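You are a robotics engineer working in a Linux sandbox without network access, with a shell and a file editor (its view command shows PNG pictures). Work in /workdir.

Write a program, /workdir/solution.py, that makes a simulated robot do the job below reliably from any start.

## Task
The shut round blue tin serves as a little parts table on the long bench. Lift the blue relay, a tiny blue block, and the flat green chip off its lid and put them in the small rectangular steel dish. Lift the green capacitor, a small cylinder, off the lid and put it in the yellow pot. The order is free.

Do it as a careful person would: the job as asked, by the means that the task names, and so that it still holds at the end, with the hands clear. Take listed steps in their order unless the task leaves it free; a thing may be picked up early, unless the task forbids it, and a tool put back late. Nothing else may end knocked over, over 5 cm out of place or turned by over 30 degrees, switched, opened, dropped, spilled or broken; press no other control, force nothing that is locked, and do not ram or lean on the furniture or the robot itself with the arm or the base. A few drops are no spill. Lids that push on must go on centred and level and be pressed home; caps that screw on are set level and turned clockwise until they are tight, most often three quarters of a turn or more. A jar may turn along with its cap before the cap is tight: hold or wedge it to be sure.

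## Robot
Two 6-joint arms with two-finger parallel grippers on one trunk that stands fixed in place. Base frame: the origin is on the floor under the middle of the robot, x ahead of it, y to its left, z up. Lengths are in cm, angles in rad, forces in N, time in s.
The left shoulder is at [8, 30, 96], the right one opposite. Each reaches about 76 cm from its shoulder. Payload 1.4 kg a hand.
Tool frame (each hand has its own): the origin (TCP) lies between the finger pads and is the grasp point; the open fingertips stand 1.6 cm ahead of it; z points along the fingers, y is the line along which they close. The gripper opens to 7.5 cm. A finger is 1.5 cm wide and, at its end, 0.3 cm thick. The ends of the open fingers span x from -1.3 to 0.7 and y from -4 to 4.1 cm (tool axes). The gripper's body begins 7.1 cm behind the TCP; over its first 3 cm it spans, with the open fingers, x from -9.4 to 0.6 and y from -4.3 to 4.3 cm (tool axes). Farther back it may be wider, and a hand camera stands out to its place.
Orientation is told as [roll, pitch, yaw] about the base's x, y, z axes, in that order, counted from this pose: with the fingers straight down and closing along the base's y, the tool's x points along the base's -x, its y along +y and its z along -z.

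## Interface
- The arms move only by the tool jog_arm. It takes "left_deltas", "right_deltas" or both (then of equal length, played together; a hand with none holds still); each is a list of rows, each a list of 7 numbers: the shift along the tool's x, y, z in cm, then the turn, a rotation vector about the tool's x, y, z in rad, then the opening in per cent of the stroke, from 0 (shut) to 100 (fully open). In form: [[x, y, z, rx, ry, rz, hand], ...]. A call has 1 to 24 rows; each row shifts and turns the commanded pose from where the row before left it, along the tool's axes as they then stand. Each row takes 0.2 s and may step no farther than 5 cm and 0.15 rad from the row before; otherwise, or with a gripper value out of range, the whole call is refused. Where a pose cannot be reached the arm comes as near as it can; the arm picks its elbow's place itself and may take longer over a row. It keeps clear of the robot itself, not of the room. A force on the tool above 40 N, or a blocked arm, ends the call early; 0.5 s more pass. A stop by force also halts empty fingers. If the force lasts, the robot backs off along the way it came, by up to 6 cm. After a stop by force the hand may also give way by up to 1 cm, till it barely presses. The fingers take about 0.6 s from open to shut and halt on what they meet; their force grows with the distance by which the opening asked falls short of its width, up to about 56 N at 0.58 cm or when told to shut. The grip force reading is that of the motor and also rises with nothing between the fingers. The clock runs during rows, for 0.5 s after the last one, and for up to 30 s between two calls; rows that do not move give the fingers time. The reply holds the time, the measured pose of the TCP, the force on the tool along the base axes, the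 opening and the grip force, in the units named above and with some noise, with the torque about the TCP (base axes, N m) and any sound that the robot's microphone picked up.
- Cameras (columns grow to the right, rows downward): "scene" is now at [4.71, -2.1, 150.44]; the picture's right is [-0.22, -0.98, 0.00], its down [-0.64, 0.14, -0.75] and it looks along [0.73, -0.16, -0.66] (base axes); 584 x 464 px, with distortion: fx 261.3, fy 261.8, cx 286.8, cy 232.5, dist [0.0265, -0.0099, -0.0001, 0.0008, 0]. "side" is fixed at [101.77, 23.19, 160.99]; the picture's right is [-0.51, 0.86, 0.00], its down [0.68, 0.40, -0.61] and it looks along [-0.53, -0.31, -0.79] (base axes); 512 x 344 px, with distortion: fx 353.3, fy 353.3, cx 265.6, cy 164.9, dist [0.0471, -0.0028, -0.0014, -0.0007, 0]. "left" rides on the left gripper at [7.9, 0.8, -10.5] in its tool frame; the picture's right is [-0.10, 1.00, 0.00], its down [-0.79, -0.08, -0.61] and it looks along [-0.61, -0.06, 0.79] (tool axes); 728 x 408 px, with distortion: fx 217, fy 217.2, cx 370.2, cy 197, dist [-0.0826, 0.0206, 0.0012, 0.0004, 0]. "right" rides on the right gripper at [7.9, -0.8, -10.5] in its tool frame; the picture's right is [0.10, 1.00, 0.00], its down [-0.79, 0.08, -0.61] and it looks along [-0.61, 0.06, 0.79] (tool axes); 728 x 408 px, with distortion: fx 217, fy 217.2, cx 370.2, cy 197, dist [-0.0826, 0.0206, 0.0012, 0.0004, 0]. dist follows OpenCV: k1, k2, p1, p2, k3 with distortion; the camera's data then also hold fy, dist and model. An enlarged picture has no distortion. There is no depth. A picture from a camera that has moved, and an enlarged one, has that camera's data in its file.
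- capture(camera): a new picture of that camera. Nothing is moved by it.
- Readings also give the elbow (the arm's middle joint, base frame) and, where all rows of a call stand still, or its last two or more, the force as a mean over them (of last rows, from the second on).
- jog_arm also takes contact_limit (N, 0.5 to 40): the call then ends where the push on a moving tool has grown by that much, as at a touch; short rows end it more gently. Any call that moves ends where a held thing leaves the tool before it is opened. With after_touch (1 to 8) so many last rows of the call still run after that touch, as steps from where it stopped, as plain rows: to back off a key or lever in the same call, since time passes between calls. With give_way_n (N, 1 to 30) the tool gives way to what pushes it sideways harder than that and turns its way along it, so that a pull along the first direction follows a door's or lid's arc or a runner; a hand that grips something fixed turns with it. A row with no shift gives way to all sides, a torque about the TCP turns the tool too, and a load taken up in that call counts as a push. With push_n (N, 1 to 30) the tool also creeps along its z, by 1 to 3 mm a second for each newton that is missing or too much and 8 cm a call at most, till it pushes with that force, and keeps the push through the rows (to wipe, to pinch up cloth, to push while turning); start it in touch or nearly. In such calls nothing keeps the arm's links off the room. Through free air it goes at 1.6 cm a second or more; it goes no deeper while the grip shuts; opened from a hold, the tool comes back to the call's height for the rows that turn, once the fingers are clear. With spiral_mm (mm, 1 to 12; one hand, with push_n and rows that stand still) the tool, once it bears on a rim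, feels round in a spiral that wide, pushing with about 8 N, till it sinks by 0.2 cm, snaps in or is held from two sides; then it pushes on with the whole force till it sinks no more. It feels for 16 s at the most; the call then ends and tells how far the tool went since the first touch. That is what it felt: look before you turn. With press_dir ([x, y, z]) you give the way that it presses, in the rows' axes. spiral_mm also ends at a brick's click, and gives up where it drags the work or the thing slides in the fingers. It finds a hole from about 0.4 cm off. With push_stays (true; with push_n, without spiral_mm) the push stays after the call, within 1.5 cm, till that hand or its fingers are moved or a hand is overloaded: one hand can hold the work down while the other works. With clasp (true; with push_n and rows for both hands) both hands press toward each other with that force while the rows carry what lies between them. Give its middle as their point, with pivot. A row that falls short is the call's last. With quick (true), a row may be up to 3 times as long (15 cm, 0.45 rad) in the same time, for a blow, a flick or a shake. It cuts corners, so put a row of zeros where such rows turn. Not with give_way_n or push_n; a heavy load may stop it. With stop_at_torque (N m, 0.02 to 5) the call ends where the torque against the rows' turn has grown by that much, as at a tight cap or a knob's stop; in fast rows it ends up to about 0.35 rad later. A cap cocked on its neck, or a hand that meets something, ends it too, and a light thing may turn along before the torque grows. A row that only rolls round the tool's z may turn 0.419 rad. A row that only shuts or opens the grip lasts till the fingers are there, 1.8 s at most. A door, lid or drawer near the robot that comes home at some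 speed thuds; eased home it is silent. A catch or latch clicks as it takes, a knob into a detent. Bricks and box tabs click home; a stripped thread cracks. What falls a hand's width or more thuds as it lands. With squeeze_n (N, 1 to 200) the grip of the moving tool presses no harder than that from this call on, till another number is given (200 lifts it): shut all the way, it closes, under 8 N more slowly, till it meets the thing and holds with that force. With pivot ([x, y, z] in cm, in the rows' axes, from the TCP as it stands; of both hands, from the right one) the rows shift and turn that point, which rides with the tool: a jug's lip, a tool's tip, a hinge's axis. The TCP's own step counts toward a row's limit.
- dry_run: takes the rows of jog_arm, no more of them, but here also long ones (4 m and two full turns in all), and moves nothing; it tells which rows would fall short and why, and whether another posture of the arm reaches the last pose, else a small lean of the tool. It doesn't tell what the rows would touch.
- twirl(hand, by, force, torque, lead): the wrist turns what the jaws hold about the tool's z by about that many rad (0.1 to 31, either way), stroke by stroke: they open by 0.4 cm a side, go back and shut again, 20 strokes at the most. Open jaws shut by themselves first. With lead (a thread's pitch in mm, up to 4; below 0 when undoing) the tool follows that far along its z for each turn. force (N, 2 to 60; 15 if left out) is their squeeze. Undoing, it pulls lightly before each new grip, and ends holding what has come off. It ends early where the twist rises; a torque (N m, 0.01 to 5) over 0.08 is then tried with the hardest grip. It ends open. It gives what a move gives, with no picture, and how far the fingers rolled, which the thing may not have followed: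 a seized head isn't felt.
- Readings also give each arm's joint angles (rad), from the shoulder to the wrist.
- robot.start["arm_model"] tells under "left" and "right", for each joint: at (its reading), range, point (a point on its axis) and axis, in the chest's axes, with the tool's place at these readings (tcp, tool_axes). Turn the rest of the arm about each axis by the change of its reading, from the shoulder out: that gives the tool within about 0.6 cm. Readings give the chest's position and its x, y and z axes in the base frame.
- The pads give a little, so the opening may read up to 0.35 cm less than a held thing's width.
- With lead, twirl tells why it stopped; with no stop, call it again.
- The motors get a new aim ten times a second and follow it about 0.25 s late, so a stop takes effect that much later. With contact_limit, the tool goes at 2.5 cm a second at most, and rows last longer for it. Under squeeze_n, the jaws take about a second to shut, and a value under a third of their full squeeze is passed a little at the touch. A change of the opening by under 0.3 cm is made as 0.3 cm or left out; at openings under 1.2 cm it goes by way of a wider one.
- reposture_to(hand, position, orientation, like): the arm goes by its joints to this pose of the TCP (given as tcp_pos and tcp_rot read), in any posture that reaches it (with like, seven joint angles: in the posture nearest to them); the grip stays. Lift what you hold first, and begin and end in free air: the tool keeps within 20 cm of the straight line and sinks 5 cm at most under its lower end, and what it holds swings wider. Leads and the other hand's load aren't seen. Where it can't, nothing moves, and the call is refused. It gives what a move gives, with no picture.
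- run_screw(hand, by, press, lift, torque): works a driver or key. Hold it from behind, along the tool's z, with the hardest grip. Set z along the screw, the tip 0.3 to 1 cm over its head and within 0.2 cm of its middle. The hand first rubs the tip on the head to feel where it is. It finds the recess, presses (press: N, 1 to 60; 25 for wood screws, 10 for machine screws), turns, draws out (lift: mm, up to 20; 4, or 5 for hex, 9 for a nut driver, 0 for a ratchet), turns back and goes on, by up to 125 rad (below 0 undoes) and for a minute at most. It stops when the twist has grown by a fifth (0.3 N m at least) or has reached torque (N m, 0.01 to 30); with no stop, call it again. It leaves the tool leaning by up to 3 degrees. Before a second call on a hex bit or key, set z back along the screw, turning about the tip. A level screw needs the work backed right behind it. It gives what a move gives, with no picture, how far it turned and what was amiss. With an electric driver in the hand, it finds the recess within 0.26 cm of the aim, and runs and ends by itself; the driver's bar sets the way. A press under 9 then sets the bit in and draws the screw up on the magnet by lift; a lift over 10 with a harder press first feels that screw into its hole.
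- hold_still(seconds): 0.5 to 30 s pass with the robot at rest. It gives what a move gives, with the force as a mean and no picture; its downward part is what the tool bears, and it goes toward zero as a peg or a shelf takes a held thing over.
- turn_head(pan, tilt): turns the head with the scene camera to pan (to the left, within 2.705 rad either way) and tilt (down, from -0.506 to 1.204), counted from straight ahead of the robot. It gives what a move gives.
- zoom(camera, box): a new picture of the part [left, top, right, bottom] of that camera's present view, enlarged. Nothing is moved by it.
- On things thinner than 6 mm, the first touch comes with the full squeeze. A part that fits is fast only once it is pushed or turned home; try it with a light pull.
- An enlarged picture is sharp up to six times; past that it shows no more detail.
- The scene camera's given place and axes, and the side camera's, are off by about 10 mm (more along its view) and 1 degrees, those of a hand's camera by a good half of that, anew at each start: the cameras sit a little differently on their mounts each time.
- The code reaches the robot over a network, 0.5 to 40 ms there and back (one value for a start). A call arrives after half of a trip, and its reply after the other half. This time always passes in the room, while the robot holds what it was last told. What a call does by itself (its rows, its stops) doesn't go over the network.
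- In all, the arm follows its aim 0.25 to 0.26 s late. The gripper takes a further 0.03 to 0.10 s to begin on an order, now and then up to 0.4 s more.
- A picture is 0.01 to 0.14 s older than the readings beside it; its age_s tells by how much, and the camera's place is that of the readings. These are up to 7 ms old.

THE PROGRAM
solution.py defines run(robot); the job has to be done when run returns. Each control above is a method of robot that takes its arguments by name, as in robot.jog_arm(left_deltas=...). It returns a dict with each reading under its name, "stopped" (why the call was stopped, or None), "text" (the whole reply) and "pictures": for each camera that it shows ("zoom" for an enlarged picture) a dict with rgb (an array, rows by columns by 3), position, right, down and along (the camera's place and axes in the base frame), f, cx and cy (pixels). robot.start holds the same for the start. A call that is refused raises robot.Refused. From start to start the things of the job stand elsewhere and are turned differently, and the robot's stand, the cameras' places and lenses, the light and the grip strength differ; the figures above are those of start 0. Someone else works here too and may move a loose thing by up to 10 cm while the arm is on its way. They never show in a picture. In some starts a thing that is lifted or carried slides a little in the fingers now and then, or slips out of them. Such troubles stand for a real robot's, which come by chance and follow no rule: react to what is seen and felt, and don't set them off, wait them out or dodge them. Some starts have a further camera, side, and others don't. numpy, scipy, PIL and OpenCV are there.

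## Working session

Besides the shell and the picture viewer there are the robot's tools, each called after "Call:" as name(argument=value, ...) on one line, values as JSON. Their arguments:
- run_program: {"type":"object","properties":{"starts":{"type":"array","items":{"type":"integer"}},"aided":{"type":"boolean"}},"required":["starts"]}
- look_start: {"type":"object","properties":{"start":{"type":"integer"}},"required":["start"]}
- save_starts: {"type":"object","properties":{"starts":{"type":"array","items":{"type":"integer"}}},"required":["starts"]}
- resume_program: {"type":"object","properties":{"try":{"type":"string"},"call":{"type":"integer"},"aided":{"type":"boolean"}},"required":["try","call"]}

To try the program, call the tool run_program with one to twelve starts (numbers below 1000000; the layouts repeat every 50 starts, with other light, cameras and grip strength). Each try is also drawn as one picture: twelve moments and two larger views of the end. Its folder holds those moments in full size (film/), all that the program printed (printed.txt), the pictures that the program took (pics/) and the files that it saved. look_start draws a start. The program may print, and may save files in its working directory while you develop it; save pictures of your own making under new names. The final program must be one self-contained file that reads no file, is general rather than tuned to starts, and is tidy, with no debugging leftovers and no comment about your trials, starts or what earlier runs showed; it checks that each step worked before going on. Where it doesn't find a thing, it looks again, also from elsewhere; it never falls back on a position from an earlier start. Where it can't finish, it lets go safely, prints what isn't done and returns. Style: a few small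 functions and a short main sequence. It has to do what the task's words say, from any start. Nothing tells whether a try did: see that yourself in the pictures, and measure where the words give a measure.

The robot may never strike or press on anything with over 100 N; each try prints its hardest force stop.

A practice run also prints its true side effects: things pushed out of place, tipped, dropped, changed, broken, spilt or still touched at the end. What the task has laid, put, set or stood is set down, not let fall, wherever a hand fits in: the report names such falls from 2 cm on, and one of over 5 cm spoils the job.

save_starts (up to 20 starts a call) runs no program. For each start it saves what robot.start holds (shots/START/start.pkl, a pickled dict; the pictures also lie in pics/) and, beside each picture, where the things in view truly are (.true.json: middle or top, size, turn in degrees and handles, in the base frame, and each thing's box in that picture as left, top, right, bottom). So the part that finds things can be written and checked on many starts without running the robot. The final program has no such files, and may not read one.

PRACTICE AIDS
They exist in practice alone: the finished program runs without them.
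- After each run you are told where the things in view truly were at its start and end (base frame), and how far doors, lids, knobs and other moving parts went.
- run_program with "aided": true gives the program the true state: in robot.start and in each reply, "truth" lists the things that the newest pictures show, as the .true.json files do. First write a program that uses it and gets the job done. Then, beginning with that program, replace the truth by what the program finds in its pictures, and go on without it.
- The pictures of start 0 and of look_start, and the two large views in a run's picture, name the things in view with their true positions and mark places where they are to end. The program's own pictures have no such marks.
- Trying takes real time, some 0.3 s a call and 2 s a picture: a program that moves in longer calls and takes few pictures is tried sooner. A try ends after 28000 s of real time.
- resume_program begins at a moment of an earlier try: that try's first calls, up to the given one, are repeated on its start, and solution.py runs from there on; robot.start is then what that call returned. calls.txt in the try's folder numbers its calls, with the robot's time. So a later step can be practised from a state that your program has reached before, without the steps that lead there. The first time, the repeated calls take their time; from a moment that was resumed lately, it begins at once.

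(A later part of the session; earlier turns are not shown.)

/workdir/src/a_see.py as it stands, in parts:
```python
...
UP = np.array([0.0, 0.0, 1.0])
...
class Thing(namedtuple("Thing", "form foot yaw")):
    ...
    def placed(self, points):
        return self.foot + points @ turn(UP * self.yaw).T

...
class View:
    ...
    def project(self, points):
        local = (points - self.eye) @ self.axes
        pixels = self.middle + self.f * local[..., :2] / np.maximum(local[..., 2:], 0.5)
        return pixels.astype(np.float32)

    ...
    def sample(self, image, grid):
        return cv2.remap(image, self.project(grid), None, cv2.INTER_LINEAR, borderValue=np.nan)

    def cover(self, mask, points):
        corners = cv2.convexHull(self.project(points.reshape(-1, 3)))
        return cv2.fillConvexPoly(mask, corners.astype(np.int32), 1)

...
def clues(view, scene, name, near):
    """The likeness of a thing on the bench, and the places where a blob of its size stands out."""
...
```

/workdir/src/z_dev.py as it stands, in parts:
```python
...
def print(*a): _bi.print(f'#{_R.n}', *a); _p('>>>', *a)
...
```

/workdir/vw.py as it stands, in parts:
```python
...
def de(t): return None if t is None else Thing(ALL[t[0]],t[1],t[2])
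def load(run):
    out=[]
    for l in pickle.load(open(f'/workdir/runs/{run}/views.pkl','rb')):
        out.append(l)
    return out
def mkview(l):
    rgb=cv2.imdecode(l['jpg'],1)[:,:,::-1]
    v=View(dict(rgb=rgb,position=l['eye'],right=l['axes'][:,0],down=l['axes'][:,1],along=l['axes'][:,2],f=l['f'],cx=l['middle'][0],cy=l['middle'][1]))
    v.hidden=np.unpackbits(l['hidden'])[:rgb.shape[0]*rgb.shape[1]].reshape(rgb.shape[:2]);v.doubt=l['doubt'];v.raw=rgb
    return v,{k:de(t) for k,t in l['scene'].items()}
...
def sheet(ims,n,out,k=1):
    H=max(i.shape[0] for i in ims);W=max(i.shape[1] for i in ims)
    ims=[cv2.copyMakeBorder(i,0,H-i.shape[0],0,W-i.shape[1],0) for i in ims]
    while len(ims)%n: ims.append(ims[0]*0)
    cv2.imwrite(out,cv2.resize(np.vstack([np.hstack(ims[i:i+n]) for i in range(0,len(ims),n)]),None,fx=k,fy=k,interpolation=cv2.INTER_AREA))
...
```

Call:
run_program(starts=[1,2,3,4,5,6,7,8,9,10,12,13], aided=true)

```text
start 1: the program ran to its end; ended at 145 s after 155 calls; force stops 0; side effects: none; picture: runs/011_start1/film.png
truly, at the start (base frame, cm): bulged capacitor middle [50.9, -3.9, 88.2], turned 180.0 degrees; yellow pot middle [63.9, -16.5, 83.0], turned 38.0 degrees; relay middle [48.7, 4.0, 87.8], turned -180.0 degrees; screw dish middle [64.6, 24.6, 78.9], turned -84.0 degrees; memory chip middle [55.0, 7.8, 87.3], turned -180.0 degrees; lid middle [55.0, 1.0, 86.8], turned -180.0 degrees; biscuit tin middle [55.0, 1.0, 82.2], turned -180.0 degrees; power board middle [74.0, -48.0, 81.3], turned -87.0 degrees; timing board middle [63.0, -66.0, 80.6], turned -85.0 degrees
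truly, at the end (base frame, cm): bulged capacitor middle [63.7, -15.8, 79.2], turned -78.0 degrees; yellow pot middle [64.3, -16.4, 83.0], turned 38.0 degrees; relay middle [64.0, 26.7, 79.3], turned -168.0 degrees; screw dish middle [64.8, 24.6, 78.9], turned -84.0 degrees; memory chip middle [64.9, 23.0, 78.7], turned -177.0 degrees; lid middle [55.0, 1.0, 86.8], turned 180.0 degrees
#155 All three parts are in place.
#155 cpu 17 s

start 2: the program ran to its end; ended at 136 s after 138 calls; force stops 0; side effects: none; picture: runs/011_start2/film.png
truly, at the start (base frame, cm): bulged capacitor middle [45.9, -8.9, 88.2], turned 180.0 degrees; yellow pot middle [68.2, -23.1, 83.0], turned -30.0 degrees; relay middle [43.7, -1.0, 87.8], turned -180.0 degrees; screw dish middle [48.4, 14.0, 78.9], turned 159.0 degrees; memory chip middle [50.0, 2.8, 87.3], turned -180.0 degrees; lid middle [50.0, -4.0, 86.8], turned -180.0 degrees; biscuit tin middle [50.0, -4.0, 82.2], turned -180.0 degrees; power board middle [69.0, -53.0, 81.3], turned -87.0 degrees
truly, at the end (base frame, cm): bulged capacitor middle [67.9, -23.1, 79.2], turned 103.0 degrees; yellow pot middle [68.7, -23.2, 83.0], turned -29.0 degrees; relay middle [50.1, 13.4, 79.3], turned 160.0 degrees; screw dish middle [48.5, 14.0, 78.9], turned 159.0 degrees; memory chip middle [46.7, 14.7, 78.7], turned 161.0 degrees; lid middle [50.0, -4.0, 86.8], turned 180.0 degrees; biscuit tin middle [50.0, -4.0, 82.2], turned 180.0 degrees
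#138 All three parts are in place.
#138 cpu 16 s

start 3: the program ran to its end; ended at 303 s after 319 calls; force stops 0; side effects: none; picture: runs/011_start3/film.png
truly, at the start (base frame, cm): bulged capacitor middle [50.9, -8.9, 88.2], turned 180.0 degrees; yellow pot middle [71.9, -25.1, 83.0], turned -152.0 degrees; relay middle [48.7, -1.0, 87.8], turned -180.0 degrees; screw dish middle [61.6, 20.3, 78.9], turned 23.0 degrees; memory chip middle [55.0, 2.8, 87.3], turned -180.0 degrees; lid middle [55.0, -4.0, 86.8], turned -180.0 degrees; biscuit tin middle [55.0, -4.0, 82.2], turned -180.0 degrees; power board middle [74.0, -53.0, 81.3], turned -87.0 degrees
truly, at the end (base frame, cm): bulged capacitor middle [49.1, -9.3, 88.1], turned -179.0 degrees; yellow pot middle [71.9, -25.1, 83.0], turned -152.0 degrees; relay middle [63.5, 21.3, 79.3], turned -163.0 degrees; screw dish middle [61.7, 20.3, 78.9], turned 23.0 degrees; memory chip middle [59.6, 19.7, 78.7], turned -162.0 degrees; lid middle [55.2, -4.0, 86.8], turned 179.0 degrees; biscuit tin middle [55.2, -4.0, 82.2], turned 179.0 degrees
#138 capacitor: the pot is not where it was
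#145 capacitor: the pot is not where it was
#189 capacitor: the pot is not where it was
#193 capacitor: out of reach
#239 capacitor: the pot is not where it was
#246 capacitor: the pot is not where it was
#290 capacitor: the pot is not where it was
#296 capacitor: the pot is not where it was
#319 Not done: capacitor
#319 cpu 28 s

start 4: the program ran to its end; ended at 387 s after 435 calls; force stops 0; side effects: none; picture: runs/011_start4/film.png
truly, at the start (base frame, cm): bulged capacitor middle [50.9, -8.9, 88.2], turned 180.0 degrees; yellow pot middle [74.3, -22.7, 83.0], turned -107.0 degrees; relay middle [48.7, -1.0, 87.8], turned -180.0 degrees; screw dish middle [68.3, 19.4, 78.9], turned 90.0 degrees; memory chip middle [55.0, 2.8, 87.3], turned -180.0 degrees; lid middle [55.0, -4.0, 86.8], turned -180.0 degrees; biscuit tin middle [55.0, -4.0, 82.2], turned -180.0 degrees; power board middle [74.0, -53.0, 81.3], turned -87.0 degrees
truly, at the end (base frame, cm): bulged capacitor middle [72.9, -22.0, 79.8], turned 135.0 degrees; yellow pot middle [74.2, -22.6, 83.0], turned -106.0 degrees; relay middle [48.7, 1.0, 87.7], turned 180.0 degrees; screw dish middle [68.4, 19.4, 78.9], turned 90.0 degrees; memory chip middle [68.2, 17.8, 78.7], turned 170.0 degrees; lid middle [55.1, -4.0, 86.8], turned -180.0 degrees; biscuit tin middle [55.1, -4.0, 82.2], turned -180.0 degrees
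#43 chip: the dish is not where it was
#49 chip: the dish is not where it was
#101 relay: the dish is not where it was
#107 relay: the dish is not where it was
#153 chip: the dish is not where it was
#158 chip: the dish is not where it was
#210 relay: the dish is not where it was
#216 relay: the dish is not where it was
#312 chip: the dish is not where it was
#358 relay: the dish is not where it was
#364 relay: the dish is not where it was
#408 relay: the dish is not where it was
#415 relay: the dish is not where it was
#435 Not done: relay
#435 cpu 49 s

start 5: the program ran to its end; ended at 187 s after 199 calls; force stops 0; side effects: none; picture: runs/011_start5/film.png
truly, at the start (base frame, cm): bulged capacitor middle [50.9, -3.9, 88.2], turned 180.0 degrees; yellow pot middle [72.3, -13.1, 83.0], turned 150.0 degrees; relay middle [48.7, 4.0, 87.8], turned -180.0 degrees; screw dish middle [60.9, 22.6, 78.9], turned 29.0 degrees; memory chip middle [55.0, 7.8, 87.3], turned -180.0 degrees; lid middle [55.0, 1.0, 86.8], turned -180.0 degrees; biscuit tin middle [55.0, 1.0, 82.2], turned -180.0 degrees; power board middle [74.0, -48.0, 81.3], turned -87.0 degrees; timing board middle [63.0, -66.0, 80.6], turned -85.0 degrees
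truly, at the end (base frame, cm): bulged capacitor middle [72.5, -14.0, 79.2], turned 178.0 degrees; yellow pot middle [72.4, -13.6, 83.0], turned 148.0 degrees; relay middle [62.9, 23.6, 79.3], turned -179.0 degrees; screw dish middle [61.0, 22.6, 78.9], turned 29.0 degrees; memory chip middle [59.6, 21.8, 78.7], turned -180.0 degrees; lid middle [55.0, 1.0, 86.8], turned 180.0 degrees
#132 capacitor: the pot is not where it was
#139 capacitor: the pot is not where it was
#199 All three parts are in place.
#199 cpu 18 s

start 6: the program ran to its end; ended at 147 s after 160 calls; force stops 0; side effects: none; picture: runs/011_start6/film.png
truly, at the start (base frame, cm): bulged capacitor middle [50.9, -8.9, 88.2], turned 180.0 degrees; yellow pot middle [71.1, -21.3, 83.0], turned 140.0 degrees; relay middle [48.7, -1.0, 87.8], turned -180.0 degrees; screw dish middle [63.1, 20.2, 78.9], turned -27.0 degrees; memory chip middle [55.0, 2.8, 87.3], turned -180.0 degrees; lid middle [55.0, -4.0, 86.8], turned -180.0 degrees; biscuit tin middle [55.0, -4.0, 82.2], turned -180.0 degrees; power board middle [74.0, -53.0, 81.3], turned -87.0 degrees
truly, at the end (base frame, cm): bulged capacitor middle [71.7, -20.4, 79.2], turned -167.0 degrees; yellow pot middle [71.2, -21.2, 83.0], turned 139.0 degrees; relay middle [65.0, 19.6, 79.3], turned 152.0 degrees; screw dish middle [63.3, 20.2, 78.9], turned -27.0 degrees; memory chip middle [61.9, 20.8, 78.7], turned 179.0 degrees; lid middle [55.0, -4.0, 86.8], turned 180.0 degrees; biscuit tin middle [55.0, -4.0, 82.2], turned -180.0 degrees
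#160 All three parts are in place.
#160 cpu 17 s

start 7: the program ran to its end; ended at 178 s after 185 calls; force stops 0; side effects: none; picture: runs/011_start7/film.png
truly, at the start (base frame, cm): bulged capacitor middle [45.9, -3.9, 88.2], turned 180.0 degrees; yellow pot middle [60.2, -24.3, 83.0], turned -120.0 degrees; relay middle [43.7, 4.0, 87.8], turned -180.0 degrees; screw dish middle [52.8, 17.3, 78.9], turned 177.0 degrees; memory chip middle [50.0, 7.8, 87.3], turned -180.0 degrees; lid middle [50.0, 1.0, 86.8], turned -180.0 degrees; biscuit tin middle [50.0, 1.0, 82.2], turned -180.0 degrees; power board middle [69.0, -48.0, 81.3], turned -87.0 degrees; timing board middle [58.0, -66.0, 80.6], turned -85.0 degrees
truly, at the end (base frame, cm): bulged capacitor middle [59.8, -24.0, 79.2], turned 66.0 degrees; yellow pot middle [60.4, -24.3, 83.0], turned -121.0 degrees; relay middle [54.6, 17.2, 79.3], turned 178.0 degrees; screw dish middle [53.0, 17.3, 78.9], turned 177.0 degrees; memory chip middle [50.7, 17.5, 78.7], turned 178.0 degrees; lid middle [50.0, 1.0, 86.8], turned 180.0 degrees; biscuit tin middle [50.0, 1.0, 82.2], turned 180.0 degrees; power board middle [69.0, -48.0, 81.3], turned -87.0 degrees
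#185 Not done: relay
#185 cpu 27 s

start 8: the program ran to its end; ended at 141 s after 148 calls; force stops 0; side effects: none; picture: runs/011_start8/film.png
truly, at the start (base frame, cm): bulged capacitor middle [50.9, -8.9, 88.2], turned 180.0 degrees; yellow pot middle [71.5, -24.2, 83.0], turned -139.0 degrees; relay middle [48.7, -1.0, 87.8], turned -180.0 degrees; screw dish middle [55.8, 12.4, 78.9], turned 89.0 degrees; memory chip middle [55.0, 2.8, 87.3], turned -180.0 degrees; lid middle [55.0, -4.0, 86.8], turned -180.0 degrees; biscuit tin middle [55.0, -4.0, 82.2], turned -180.0 degrees; power board middle [74.0, -53.0, 81.3], turned -87.0 degrees
truly, at the end (base frame, cm): bulged capacitor middle [71.8, -25.2, 79.2], turned 80.0 degrees; yellow pot middle [71.5, -24.1, 83.0], turned -139.0 degrees; relay middle [54.6, 14.7, 79.3], turned -175.0 degrees; screw dish middle [55.9, 12.4, 78.9], turned 89.0 degrees; memory chip middle [55.9, 10.9, 78.7], turned 168.0 degrees; lid middle [55.1, -4.0, 86.8], turned 180.0 degrees; biscuit tin middle [55.1, -4.0, 82.2], turned 180.0 degrees
#148 All three parts are in place.
#148 cpu 16 s

start 9: the program ran to its end; ended at 155 s after 166 calls; force stops 0; side effects: none; picture: runs/011_start9/film.png
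truly, at the start (base frame, cm): bulged capacitor middle [50.9, -3.9, 88.2], turned 180.0 degrees; yellow pot middle [55.3, -24.5, 83.0], turned 1.0 degrees; relay middle [48.7, 4.0, 87.8], turned -180.0 degrees; screw dish middle [49.5, 23.9, 78.9], turned 153.0 degrees; memory chip middle [55.0, 7.8, 87.3], turned -180.0 degrees; lid middle [55.0, 1.0, 86.8], turned -180.0 degrees; biscuit tin middle [55.0, 1.0, 82.2], turned -180.0 degrees; power board middle [74.0, -48.0, 81.3], turned -87.0 degrees; timing board middle [63.0, -66.0, 80.6], turned -85.0 degrees
truly, at the end (base frame, cm): bulged capacitor middle [55.0, -24.8, 79.8], turned -180.0 degrees; yellow pot middle [55.3, -24.5, 83.0], turned 1.0 degrees; relay middle [51.1, 22.9, 79.3], turned 161.0 degrees; screw dish middle [49.6, 23.8, 78.9], turned 153.0 degrees; memory chip middle [48.2, 24.7, 78.7], turned 161.0 degrees; lid middle [55.0, 1.0, 86.8], turned 180.0 degrees
#30 chip: the chip is not where it was
#166 All three parts are in place.
#166 cpu 21 s

start 10: the program ran to its end; ended at 208 s after 242 calls; force stops 0; side effects: none; picture: runs/011_start10/film.png
truly, at the start (base frame, cm): bulged capacitor middle [45.9, -8.9, 88.2], turned 180.0 degrees; yellow pot middle [60.8, -21.8, 83.0], turned 59.0 degrees; relay middle [43.7, -1.0, 87.8], turned -180.0 degrees; screw dish middle [46.1, 17.5, 78.9], turned -112.0 degrees; memory chip middle [50.0, 2.8, 87.3], turned -180.0 degrees; lid middle [50.0, -4.0, 86.8], turned -180.0 degrees; biscuit tin middle [50.0, -4.0, 82.2], turned -180.0 degrees; power board middle [69.0, -53.0, 81.3], turned -87.0 degrees
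truly, at the end (base frame, cm): bulged capacitor middle [60.6, -21.1, 79.2], turned 107.0 degrees; yellow pot middle [61.1, -21.8, 83.0], turned 59.0 degrees; relay middle [45.0, 16.4, 79.3], turned -177.0 degrees; screw dish middle [46.1, 17.5, 78.9], turned -112.0 degrees; memory chip middle [46.4, 19.9, 78.7], turned -112.0 degrees; lid middle [50.0, -4.0, 86.8], turned 180.0 degrees; biscuit tin middle [50.0, -4.0, 82.2], turned 180.0 degrees
#26 chip: the chip is not where it was
#88 chip: the chip is not where it was
#144 chip: the chip is not where it was
#201 chip: the left hand doesn't settle over the dish
#242 All three parts are in place.
#242 cpu 38 s

start 12: the program ran to its end; ended at 135 s after 139 calls; force stops 0; side effects: none; picture: runs/011_start12/film.png
truly, at the start (base frame, cm): bulged capacitor middle [40.9, -3.9, 88.2], turned 180.0 degrees; yellow pot middle [62.5, -14.0, 83.0], turned -44.0 degrees; relay middle [38.7, 4.0, 87.8], turned -180.0 degrees; screw dish middle [40.2, 24.3, 78.9], turned -110.0 degrees; memory chip middle [45.0, 7.8, 87.3], turned -180.0 degrees; lid middle [45.0, 1.0, 86.8], turned -180.0 degrees; biscuit tin middle [45.0, 1.0, 82.2], turned -180.0 degrees; power board middle [64.0, -48.0, 81.3], turned -87.0 degrees; timing board middle [53.0, -66.0, 80.6], turned -85.0 degrees
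truly, at the end (base frame, cm): bulged capacitor middle [62.3, -13.8, 79.8], turned -172.0 degrees; yellow pot middle [63.2, -14.0, 83.0], turned -43.0 degrees; relay middle [40.7, 26.2, 79.3], turned -109.0 degrees; screw dish middle [40.2, 24.3, 78.9], turned -110.0 degrees; memory chip middle [39.9, 22.8, 78.7], turned 162.0 degrees; lid middle [45.0, 1.0, 86.8], turned 180.0 degrees; power board middle [64.0, -48.0, 81.3], turned -87.0 degrees; biscuit tin middle [45.0, 1.0, 82.2], turned 180.0 degrees; timing board middle [53.0, -66.0, 80.6], turned -85.0 degrees
#139 All three parts are in place.
#139 cpu 17 s

start 13: the program ran to its end; ended at 139 s after 147 calls; force stops 0; side effects: none; picture: runs/011_start13/film.png
truly, at the start (base frame, cm): bulged capacitor middle [50.9, -3.9, 88.2], turned 180.0 degrees; yellow pot middle [52.4, -24.7, 83.0], turned 112.0 degrees; relay middle [48.7, 4.0, 87.8], turned -180.0 degrees; screw dish middle [55.7, 24.6, 78.9], turned -63.0 degrees; memory chip middle [55.0, 7.8, 87.3], turned -180.0 degrees; lid middle [55.0, 1.0, 86.8], turned -180.0 degrees; biscuit tin middle [55.0, 1.0, 82.2], turned -180.0 degrees; power board middle [74.0, -48.0, 81.3], turned -87.0 degrees; timing board middle [63.0, -66.0, 80.6], turned -85.0 degrees
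truly, at the end (base frame, cm): bulged capacitor middle [52.0, -24.9, 79.8], turned -179.0 degrees; yellow pot middle [52.4, -24.7, 83.0], turned 112.0 degrees; relay middle [54.1, 26.9, 79.3], turned 122.0 degrees; screw dish middle [55.7, 24.6, 78.9], turned -63.0 degrees; memory chip middle [56.0, 23.2, 78.7], turned -170.0 degrees; lid middle [55.0, 1.0, 86.8], turned 180.0 degrees
#147 All three parts are in place.
#147 cpu 17 s
```

```bash
cd /workdir && for s in 3 4 5; do echo == $s; grep -B5 -m2 ">>>" runs/011_start$s/log.txt | cut -c1-170; done; for s in 9 10; do echo == $s; grep -B4 ">>> [crd]" runs/011_start$s/log.txt | cut -c1-170; done; echo == 7; grep "seek relay" runs/011_start7/log.txt | cut -c1-150
```

```text
== 3
      seek pot #134:0.98 foot [ 73.47 -26.18  76.49] dz -0.45 yaw 0 h 10 MOVED 1.1
      plan [ 73.85 -26.29  86.  ] head -10 tilt 58 open 2.3 room 1.00 slack 3.1 (0.0s)
      TRUTH #135 bulged capacitor [68.0, -24.8, 95.9] -> [72.4, -25.1, 99.0] yaw 179.0 tilt 34
   #136 level 0.00 tip [ 73.95 -26.34  95.26] lag [ 0.1  -0.05  0.5 ] shift [ 0.76 -0.66 -0.73] tw [ 0.65 -2.8 ] gap 1.49
      seek pot #137:0.63 #138:0.66 NOT FOUND
>>> capacitor: the pot is not where it was
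--
      seek pot #141:0.97 foot [ 74.15 -25.79  77.17] dz 0.22 yaw 0 h 10 MOVED 1.0
      plan [ 74.54 -25.83  86.67] head 0 tilt 58 open 2.3 room 1.00 slack 2.8 (0.0s)
      TRUTH #142 bulged capacitor [68.4, -25.3, 92.6] -> [73.5, -24.7, 100.1] yaw -172.0 tilt 34
   #143 level 0.00 tip [ 74.25 -25.91  94.01] lag [-0.29 -0.08 -1.43] shift [ 0.76 -0.66 -0.73] tw [ 0.65 -2.8 ] gap 1.49
      seek pot #144:0.03 #145:0.03 NOT FOUND
>>> capacitor: the pot is not where it was
== 4
 home_in left dish
      plan [68.58 19.81 77.47] head 0 tilt 50 open 2.9 room 1.01 slack 5.8 (0.1s)
      TRUTH #38 memory chip [55.0, 2.8, 87.3] -> [64.6, 18.0, 95.3] yaw -180.0 tilt 9
   #39 level 0.47 tip [65.24 19.81 93.19] lag [-0.34 -0.    0.61] shift [ 0.05  1.58 -1.38] tw [-0.08 -0.65] gap 2.12
      seek dish #40:0.66 #41:0.66 #42:0.27 #43:0.32 NOT FOUND
>>> chip: the dish is not where it was
 home_in left dish
      plan [68.58 19.81 77.47] head 0 tilt 50 open 2.9 room 1.01 slack 5.8 (0.1s)
   #45 level 0.47 tip [65.25 19.81 93.19] lag [-0.33 -0.    0.61] shift [ 0.05  1.58 -1.38] tw [-0.08 -0.65] gap 2.12
      seek dish #46:0.66 #47:0.66 #48:0.28 #49:0.32 NOT FOUND
>>> chip: the dish is not where it was
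== 5
      seek pot #128:0.98 foot [ 74.36 -14.34  78.21] dz 0.24 yaw 0 h 10
      plan [ 74.68 -14.35  88.48] head 0 tilt 62 open 2.3 room 1.34 slack 3.7 (0.0s)
      TRUTH #129 bulged capacitor [69.2, -12.9, 95.2] -> [72.6, -13.2, 99.2] yaw 142.0 tilt 26
   #130 level 0.00 tip [ 74.6  -14.33  98.08] lag [-0.08  0.02  0.5 ] shift [ 1.52 -1.01 -0.52] tw [-1.07  1.25] gap 1.48
      seek pot #131:0.58 #132:0.56 NOT FOUND
>>> capacitor: the pot is not where it was
--
      seek pot #135:0.98 foot [ 74.37 -14.01  78.36] dz 0.39 yaw 0 h 10
      plan [ 74.68 -14.01  88.62] head 0 tilt 62 open 2.3 room 1.34 slack 3.5 (0.0s)
      TRUTH #136 bulged capacitor [69.9, -13.9, 94.1] -> [72.7, -13.0, 99.1] yaw 142.0 tilt 26
   #137 level 0.00 tip [ 74.63 -14.04  98.03] lag [-0.05 -0.03  0.31] shift [ 1.52 -1.01 -0.52] tw [-1.07  1.25] gap 1.48
      seek pot #138:0.57 #139:0.54 NOT FOUND
>>> capacitor: the pot is not where it was
== 9
   #26 level 0.90 tip [56.16  9.46 90.28] lag [0.19 0.1  0.78] shift [1.11 1.7  0.3 ] tw [0.78 0.89] gap 4.20
      seek chip #27:0.53 #28:0.56 NOT FOUND
      seek relay #29:0.90 foot [50.35  5.45 86.93] dz -0.03 yaw 0 h 1.95
      seek capacitor #30:0.92 foot [52.02 -2.08 87.32] dz 0.33 yaw -0 h 2.8
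>>> chip: the chip is not where it was
--
      seek relay #165:0.71 foot [52.6 24.4 78.2] dz -0.08 yaw -11 h 1.95
      seek capacitor #166:0.00 NOT FOUND
      tin [56.42  2.4  78.28]
>>> All three parts are in place.
>>> cpu 21 s
== 10
   #23 level 0.87 tip [49.05  1.68 89.18] lag [-0.29 -0.13  0.32] shift [-0.42 -0.9  -0.43] tw [0.78 1.35] gap 4.21
      seek chip #24:0.38 NOT FOUND
      seek relay #25:0.89 foot [44.34 -2.39 86.24] dz -0.10 yaw 4 h 1.95
      seek capacitor #26:0.92 foot [46.54 -9.82 86.7 ] dz 0.33 yaw -0 h 2.8
>>> chip: the chip is not where it was
--
      plan [49.5   1.88 86.46] head 4 tilt 26 open 4.2 room 1.00 slack 5.1 (0.1s)
   #85 level 0.88 tip [49.11  1.37 88.83] lag [-0.3  -0.38  0.05] shift [-0.44 -0.89 -0.47] tw [0.82 1.43] gap 4.19
      seek chip #86:0.57 #87:0.49 NOT FOUND
      seek capacitor #88:0.92 foot [46.53 -9.78 86.71] dz 0.34 yaw 0 h 2.8
>>> chip: the chip is not where it was
--
      seek chip #140:0.96 foot [49.98  1.89 86.45] dz 0.13 yaw 4 h 0.9
      plan [49.53  1.86 86.45] head 4 tilt 26 open 4.2 room 1.00 slack 5.2 (0.1s)
   #142 level 0.92 tip [49.3   1.62 89.49] lag [-0.1  -0.19  0.67] shift [-0.44 -0.89 -0.42] tw [0.84 1.3 ] gap 4.19
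      seek chip #143:0.29 #144:0.34 NOT FOUND
>>> chip: the chip is not where it was
--
      plan [47.08 19.32 77.69] head 70 tilt 26 open 3.0 room 1.07 slack 7.7 (0.3s)
   #199 level 0.00 tip [46.96 19.33 81.85] lag [-0.15  0.09 -0.51] shift [-0.2  -0.63 -0.54] tw [0.53 1.43] gap 2.16
      seek dish #200:0.97 foot [46.49 17.17 77.27] dz -0.39 yaw 70 h 1.8
      seek relay #201:0.62 foot [46.09 16.53 76.82] dz -0.83 yaw 184 h 1.95 MOVED 0.9
>>> chip: the left hand doesn't settle over the dish
--
      seek relay #241:0.64 foot [46.43 15.83 77.27] dz -0.37 yaw 5 h 1.95
      seek capacitor #242:0.00 NOT FOUND
      tin [50.5  -5.02 77.64]
>>> All three parts are in place.
>>> cpu 38 s
== 7
      seek relay #16:0.81 foot [44.06  3.64 86.79] dz -0.08 yaw 3 h 1.95
      seek relay #21:0.77 foot [44.13  3.42 86.8 ] dz -0.08 yaw 3 h 1.95
      seek relay #26:0.90 foot [44.09  3.35 86.86] dz -0.02 yaw 3 h 1.95
      seek relay #30:0.71 foot [44.2   3.33 86.81] dz -0.08 yaw 1 h 1.95
      seek relay #62:0.81 foot [44.07  3.6  86.77] dz -0.11 yaw 3 h 1.95
      seek relay #66:0.89 foot [44.18  3.49 86.84] dz -0.05 yaw 4 h 1.95
      seek relay #70:0.87 foot [44.16  3.44 86.86] dz -0.03 yaw 5 h 1.95
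      seek relay #80:0.77 foot [44.21  3.41 86.9 ] dz 0.00 yaw 5 h 1.95
      seek relay #106:0.44 #107:0.44 #108:0.14 #109:0.12 #110:0.11 NOT FOUND
      seek relay #114:0.39 #115:0.47 #116:0.11 #117:0.44 #118:0.41 NOT FOUND
      seek relay #122:0.21 #123:0.08 #124:0.15 #125:0.50 #126:0.20 NOT FOUND
      seek relay #167:0.42 #168:0.14 #169:0.23 #170:0.44 NOT FOUND
      seek relay #174:0.16 #175:0.12 #176:0.42 #177:0.17 NOT FOUND
      seek relay #181:0.07 #182:0.18 #183:0.20 #184:0.20 NOT FOUND
```

```bash
cd /workdir && python vw.py 011_start3 137 144 011_start4 40 011_start5 131 011_start9 27 011_start10 24 86 143 201 011_start7 106 115 125
```

```text
(no output)
```

View /workdir/v/a.png

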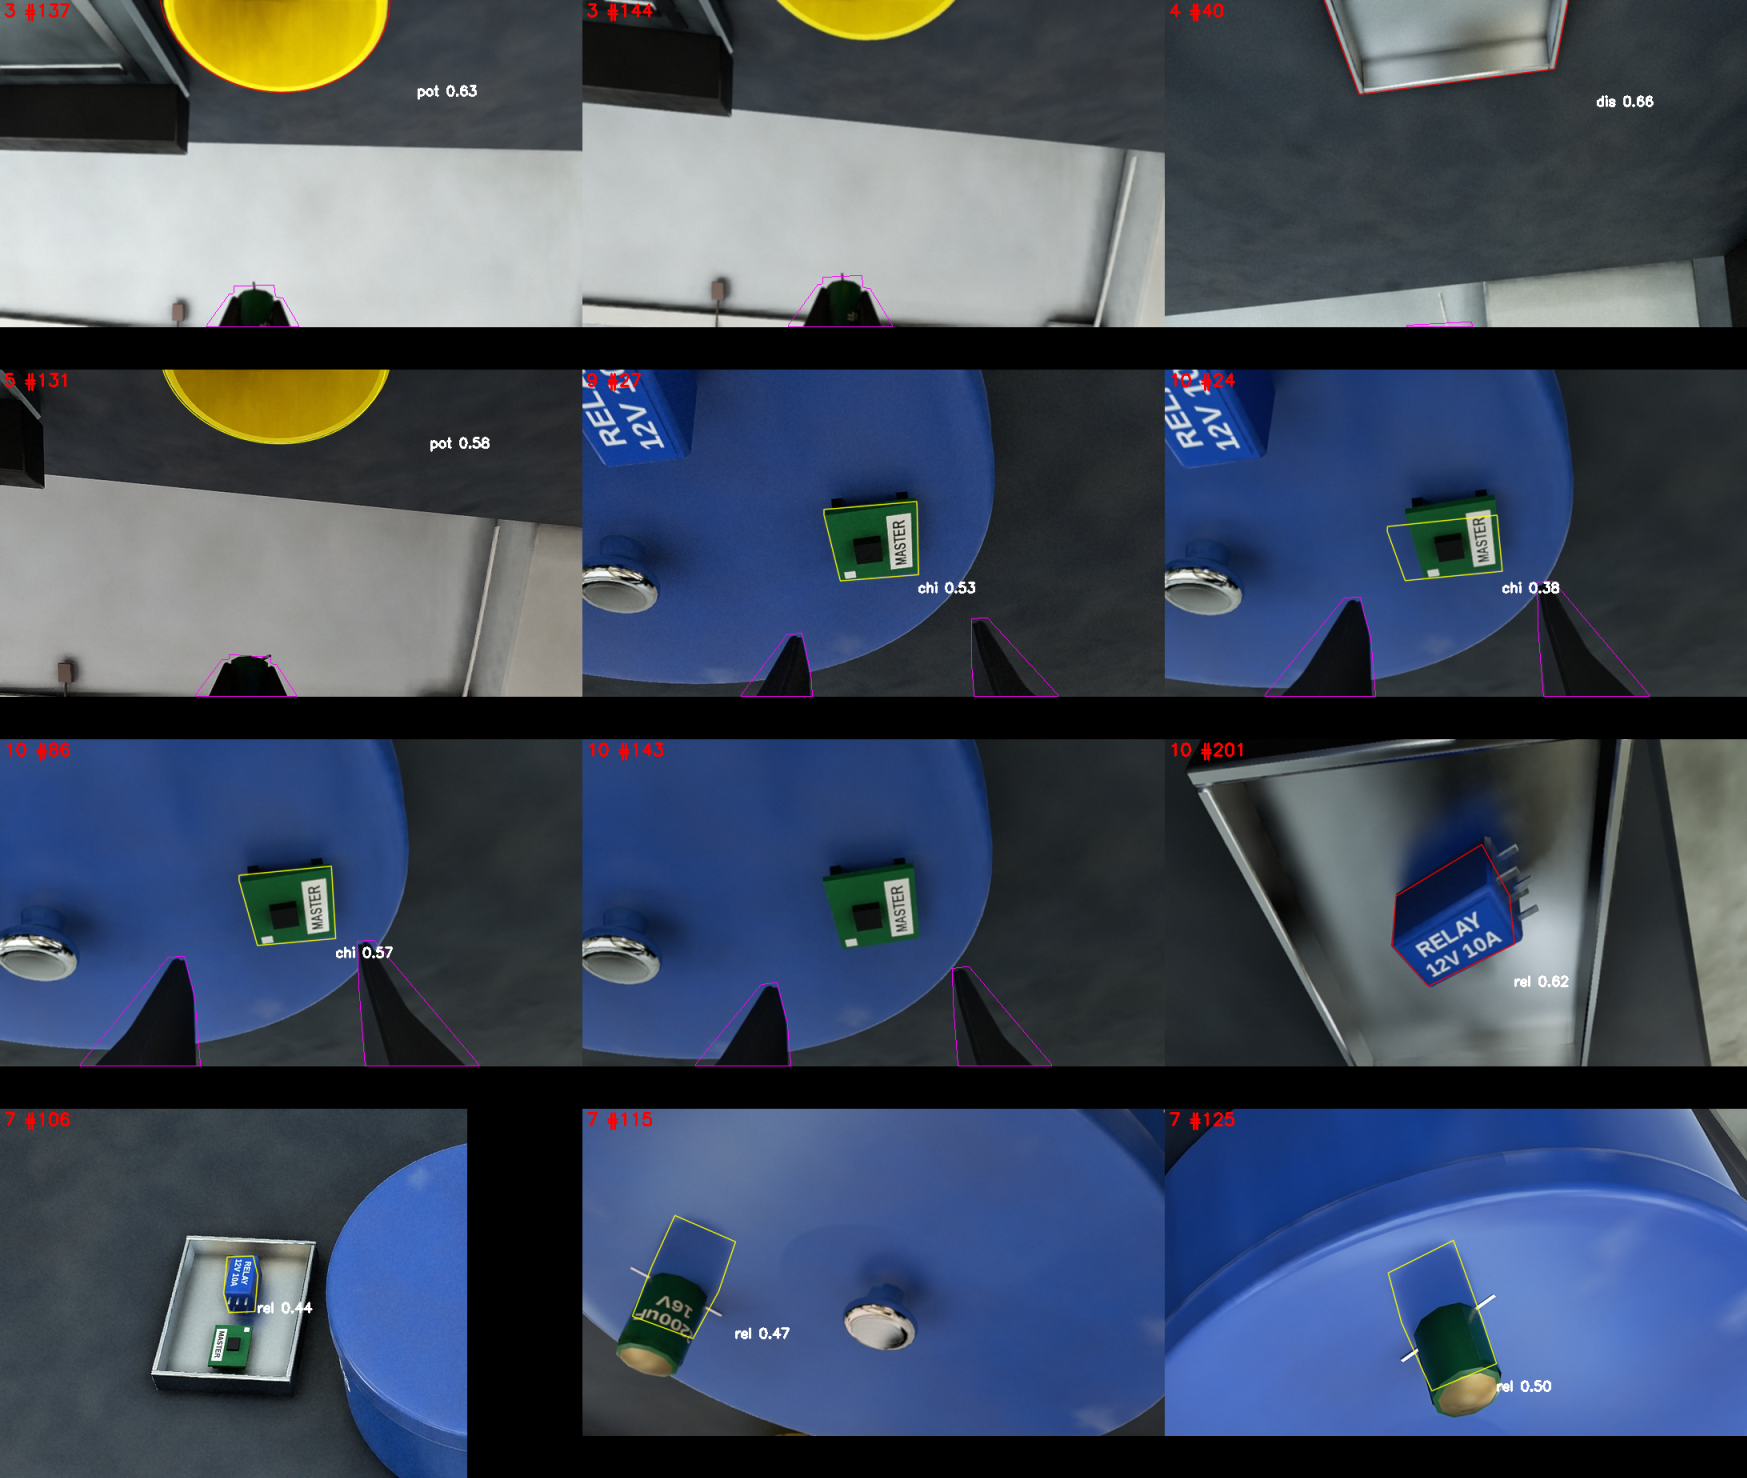

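```bash
cd /workdir && cat > t8.py <<'E'
exec(open('vw.py').read().split("if __name__")[0])
rows=[]
for run in sorted(glob.glob('runs/01[01]_start*')):
  run=run[5:]
  for l in load(run):
    for name in ('chip','capacitor'):
        if name not in l['fits'] or name not in l['scene'] and l['fits'][name][0]<0.7: continue
        s,t=l['fits'][name]
        t=de(t if s>0.7 else l['scene'][name])
        v,sc=mkview(l)
        m=v.cover(np.zeros_like(v.hidden),t.placed(t.form.points))>0
        r,g,b=v.rgb.transpose(2,0,1)
        green = (g > 1.15 * b) & (g > 1.3 * r + 5) | (g > 0.75 * b) & (g > 1.7 * r + 8)
        if (m&green).sum()<0.3*m.sum() or m.sum()<50: continue
        k=int(1.0*v.f/norm(t.foot-v.eye))
        ring=(cv2.dilate(np.uint8(m),np.ones((2*k+1,)*2))>0)&~m&(v.hidden==0)
        med=np.median(v.rgb[m&green],0); L=np.median(v.rgb[ring].max(1)); A=np.percentile(v.rgb.max(2),75)
        rows.append((name=='chip',*med,L,A,l['eye'][2]>140,int(run.split('start')[1]),l['n'],t.foot[2]-sc['tin'].foot[2]))
R=np.array(rows); np.save('v/col.npy',R)
for k in (1,0):
  for cam,sel in (('head',R[:,6]>0),('hand',R[:,6]==0)):
    S=R[(R[:,0]==k)&sel]
    q=lambda x:np.percentile(x,[0,2,10,50,90,98,100])
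    print('chip' if k else 'cap',cam,len(S),'\n r',q(S[:,1]),'\n r/g',q(S[:,1]/S[:,2]),'\n g/ring',q(S[:,2]/S[:,4]),'\n b/g',q(S[:,3]/S[:,2]),'\n g',q(S[:,2]),'\n r/ring',q(S[:,1]/S[:,4]))
S=R[R[:,0]==1];print(S[np.argsort(S[:,1])[:8]][:,1:]);S=R[R[:,0]==0];print(S[np.argsort(-S[:,1]/S[:,2])[:8]][:,1:])
E
python t8.py
python - <<'E'
exec(open('/workdir/vw.py').read().split("if __name__")[0])
ims=[]
for run,n in (('011_start7',106),('011_start7',114),('011_start10',201),('011_start10',241),('011_start7',125),('010_start0',111)):
    l=[l for l in load(run) if l['n']==n][0];v,sc=mkview(l);im,_=clues(v,sc,'relay',l['spot'])
    c=v.project(l['spot']+UP).astype(int);h=int(4*v.f/norm(l['spot']-v.eye))
    def crop(a): return cv2.resize(cv2.getRectSubPix(a,(2*h,2*h),(float(c[0]),float(c[1]))),(280,280))
    ims.append(np.vstack([crop(np.ascontiguousarray(v.raw[:,:,::-1])),crop(cv2.cvtColor(np.uint8(np.nan_to_num(im,nan=0.5).clip(0,4)*60),cv2.COLOR_GRAY2BGR))]))
sheet(ims,6,'/workdir/v/a.png')
E
```

```text
chip head 71 
 r [23.95 24.03 28.01 33.81 42.03 44.56 44.78] 
 r/g [0.28 0.29 0.29 0.32 0.35 0.36 0.37] 
 g/ring [0.57 0.58 0.65 0.73 0.83 0.93 0.93] 
 b/g [0.51 0.52 0.52 0.56 0.59 0.62 0.62] 
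 g [ 77.52  78.09  83.78 106.5  127.76 132.33 153.92] 
 r/ring [0.18 0.18 0.2  0.24 0.27 0.3  0.32]
chip hand 106 
 r [16.15 17.93 21.37 28.95 38.98 44.58 48.62] 
 r/g [0.24 0.24 0.26 0.3  0.38 0.5  0.56] 
 g/ring [0.46 0.48 0.54 0.69 0.77 0.83 1.02] 
 b/g [0.5  0.5  0.51 0.55 0.61 0.67 0.67] 
 g [ 51.51  53.67  70.48  95.92 122.41 130.34 135.13] 
 r/ring [0.15 0.16 0.16 0.2  0.25 0.3  0.37]
cap head 51 
 r [3.98 4.01 4.21 5.51 6.96 7.42 7.63] 
 r/g [0.11 0.11 0.11 0.13 0.14 0.14 0.16] 
 g/ring [0.24 0.24 0.26 0.28 0.3  0.31 0.31] 
 b/g [0.62 0.62 0.64 0.71 0.8  0.84 0.84] 
 g [29.56 30.43 32.55 47.76 54.36 61.29 61.33] 
 r/ring [0.03 0.03 0.03 0.03 0.04 0.04 0.05]
cap hand 134 
 r [ 2.49  2.74  3.31  4.79  6.34  7.46 10.06] 
 r/g [0.09 0.09 0.1  0.12 0.14 0.19 0.23] 
 g/ring [0.09 0.16 0.23 0.28 0.31 0.33 0.34] 
 b/g [0.47 0.52 0.56 0.63 0.71 0.75 0.76] 
 g [11.84 18.41 29.32 41.76 52.89 57.13 60.68] 
 r/ring [0.02 0.02 0.03 0.03 0.04 0.05 0.06]
[[ 16.15  51.51  27.73 109.71 120.72   0.    10.   168.     8.73]
 [ 17.25  53.7   28.77 107.24 118.65   0.     2.    32.     8.71]
 [ 17.87  74.41  37.83 114.67 120.81   0.    10.   143.     8.8 ]
 [ 18.5   76.03  38.76 116.69 122.82   0.    10.   144.     8.8 ]
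 [ 18.59  74.93  38.15 118.63 124.18   0.    10.    24.     8.79]
 [ 18.72  76.08  38.7  118.24 124.8    0.    10.   159.     8.74]
 [ 18.87  78.62  39.3  117.11 121.56   0.     9.    27.     8.82]
 [ 19.15  53.67  28.89 104.25 119.58   0.     9.   100.     8.8 ]]
[[  3.47  15.12  10.05 160.68 168.76   0.     5.   123.     8.95]
 [  2.49  11.84   7.22 133.41 143.24   0.     5.   122.     8.95]
 [  2.52  12.12   7.62 137.61 143.76   0.     5.   124.     8.95]
 [ 10.06  57.57  36.37 169.02 199.35   0.    11.    25.     9.11]
 [  6.85  40.77  28.53 156.93 164.54   0.     4.    58.     8.94]
 [  6.89  41.27  28.56 156.71 165.76   0.     4.    57.     8.94]
 [  6.34  37.98  23.14 124.28 175.     0.     4.   139.     8.93]
 [  6.12  37.15  25.34 135.26 141.57   1.     5.   159.     8.49]]
```

View /workdir/v/a.png

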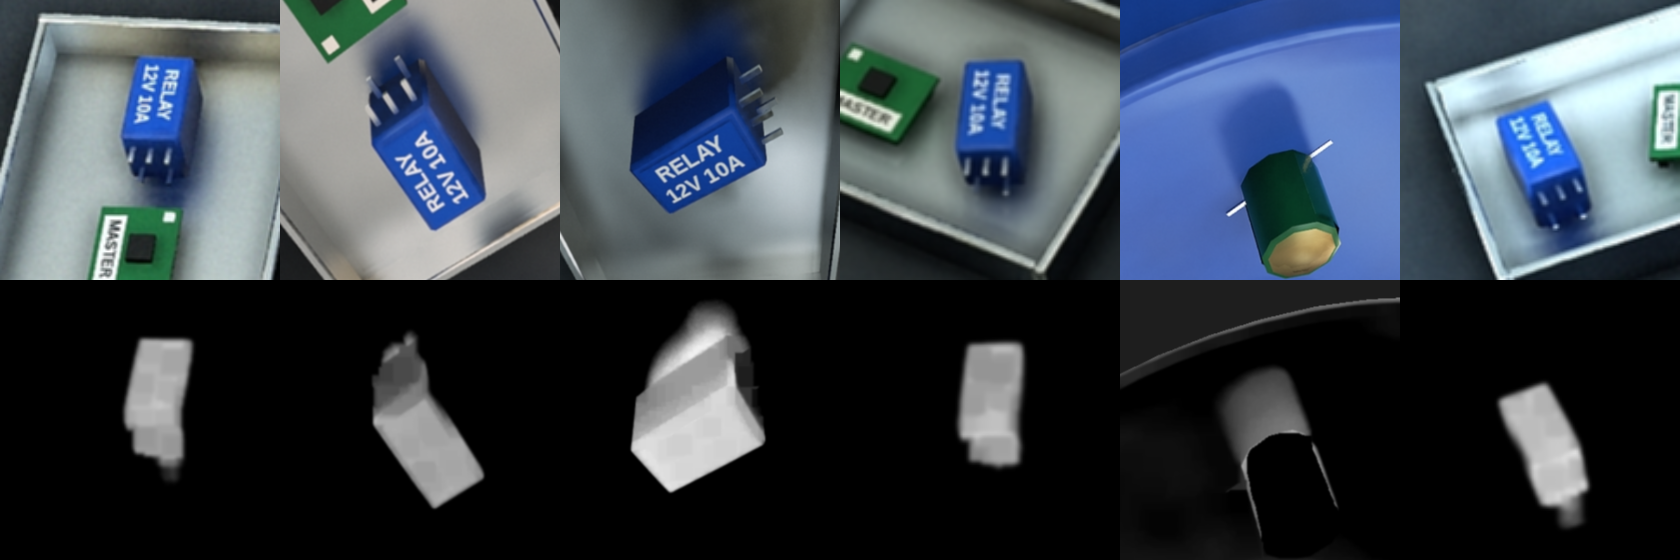

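```bash
cd /workdir && python - <<'E'
exec(open('/workdir/vw.py').read().split("if __name__")[0])
for run,n,pts in (('011_start7',106,[(160,80),(193,130),(160,160),(140,172),(185,195),(230,130)]),('011_start7',114,[(150,170),(175,140),(120,120),(100,110),(150,70),(230,150)]),('011_start10',201,[(130,170),(110,120),(180,100),(140,60),(230,200)]),('011_start10',241,[(160,110),(187,130),(150,170),(165,200),(230,170)])):
    l=[l for l in load(run) if l['n']==n][0];v,sc=mkview(l)
    c=v.project(l['spot']+UP).astype(int);h=int(4*v.f/norm(l['spot']-v.eye))
    a=cv2.resize(cv2.getRectSubPix(v.rgb,(2*h,2*h),(float(c[0]),float(c[1]))),(280,280))
    print(run,n,[(tuple(int(x) for x in a[y,x]),round(float((a[y,x,2]-a[y,x,0])/(a[y,x,2]+a[y,x,0]+8)),2)) for x,y in pts])
# bench colours
for run in sorted(glob.glob('runs/011*')):
    L=load(run[5:]);o=[]
    for l in (L[1],[l for l in L if l['f']<300][0],[l for l in L if l['f']<300][-1]):
        v,sc=mkview(l);p=sc['tin'].foot+np.array([[(x,y,0) for x in(-6,0,6,12) for y in(-13,13)]])
        c=np.nanmedian(np.stack([v.sample(v.rgb[:,:,k].copy(),p)[0] for k in range(3)],1),0);o.append((c.round(),round(float((c[2]-c[0])/(c[2]+c[0]+8)),2)))
    print(run[14:],*o)
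E
```

```text
011_start7 106 [((37, 93, 200), 0.66), ((37, 47, 70), 0.28), ((16, 32, 71), 0.57), ((41, 59, 97), 0.38), ((61, 78, 110), 0.27), ((162, 176, 180), 0.05)]
011_start7 114 [((31, 78, 171), 0.66), ((46, 56, 88), 0.3), ((30, 59, 126), 0.58), ((20, 35, 73), 0.52), ((42, 50, 72), 0.24), ((173, 172, 167), -0.02)]
011_start10 201 [((18, 59, 141), 0.73), ((8, 20, 53), 0.65), ((65, 80, 108), 0.24), ((5, 24, 72), 0.78), ((180, 191, 197), 0.04)]
011_start10 241 [((115, 149, 200), 0.26), ((31, 42, 64), 0.31), ((31, 42, 63), 0.31), ((51, 62, 79), 0.2), ((134, 145, 141), 0.03)]
1 (array([47., 49., 53.], dtype=float32), 0.05) (array([38., 47., 56.], dtype=float32), 0.18) (array([38., 53., 87.], dtype=float32), 0.37)
10 (array([39., 45., 46.], dtype=float32), 0.08) (array([39., 52., 57.], dtype=float32), 0.18) (array([nan, nan, nan], dtype=float32), nan)
12 (array([56., 63., 69.], dtype=float32), 0.09) (array([64., 73., 82.], dtype=float32), 0.12) (array([nan, nan, nan], dtype=float32), nan)
13 (array([45., 53., 62.], dtype=float32), 0.15) (array([50., 55., 60.], dtype=float32), 0.09) (array([52., 63., 72.], dtype=float32), 0.15)
2 (array([35., 34., 36.], dtype=float32), 0.01) (array([35., 52., 59.], dtype=float32), 0.23) (array([nan, nan, nan], dtype=float32), nan)
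3 (array([nan, nan, nan], dtype=float32), nan) (array([47., 59., 71.], dtype=float32), 0.19) (array([ 56.,  73., 109.], dtype=float32), 0.3)
4 (array([47., 57., 65.], dtype=float32), 0.14) (array([53., 71., 80.], dtype=float32), 0.19) (array([49., 59., 70.], dtype=float32), 0.17)
5 (array([nan, nan, nan], dtype=float32), nan) (array([45., 59., 65.], dtype=float32), 0.17) (array([nan, nan, nan], dtype=float32), nan)
6 (array([50., 58., 69.], dtype=float32), 0.15) (array([45., 58., 76.], dtype=float32), 0.24) (array([nan, nan, nan], dtype=float32), nan)
7 (array([53., 63., 73.], dtype=float32), 0.14) (array([ 56.,  73., 101.], dtype=float32), 0.27) (array([53., 60., 69.], dtype=float32), 0.12)
8 (array([44., 47., 51.], dtype=float32), 0.06) (array([50., 53., 58.], dtype=float32), 0.07) (array([nan, nan, nan], dtype=float32), nan)
9 (array([38., 39., 43.], dtype=float32), 0.05) (array([42., 50., 52.], dtype=float32), 0.1) (array([38., 44., 49.], dtype=float32), 0.11)<stdin>:12: RuntimeWarning: All-NaN slice encountered
```

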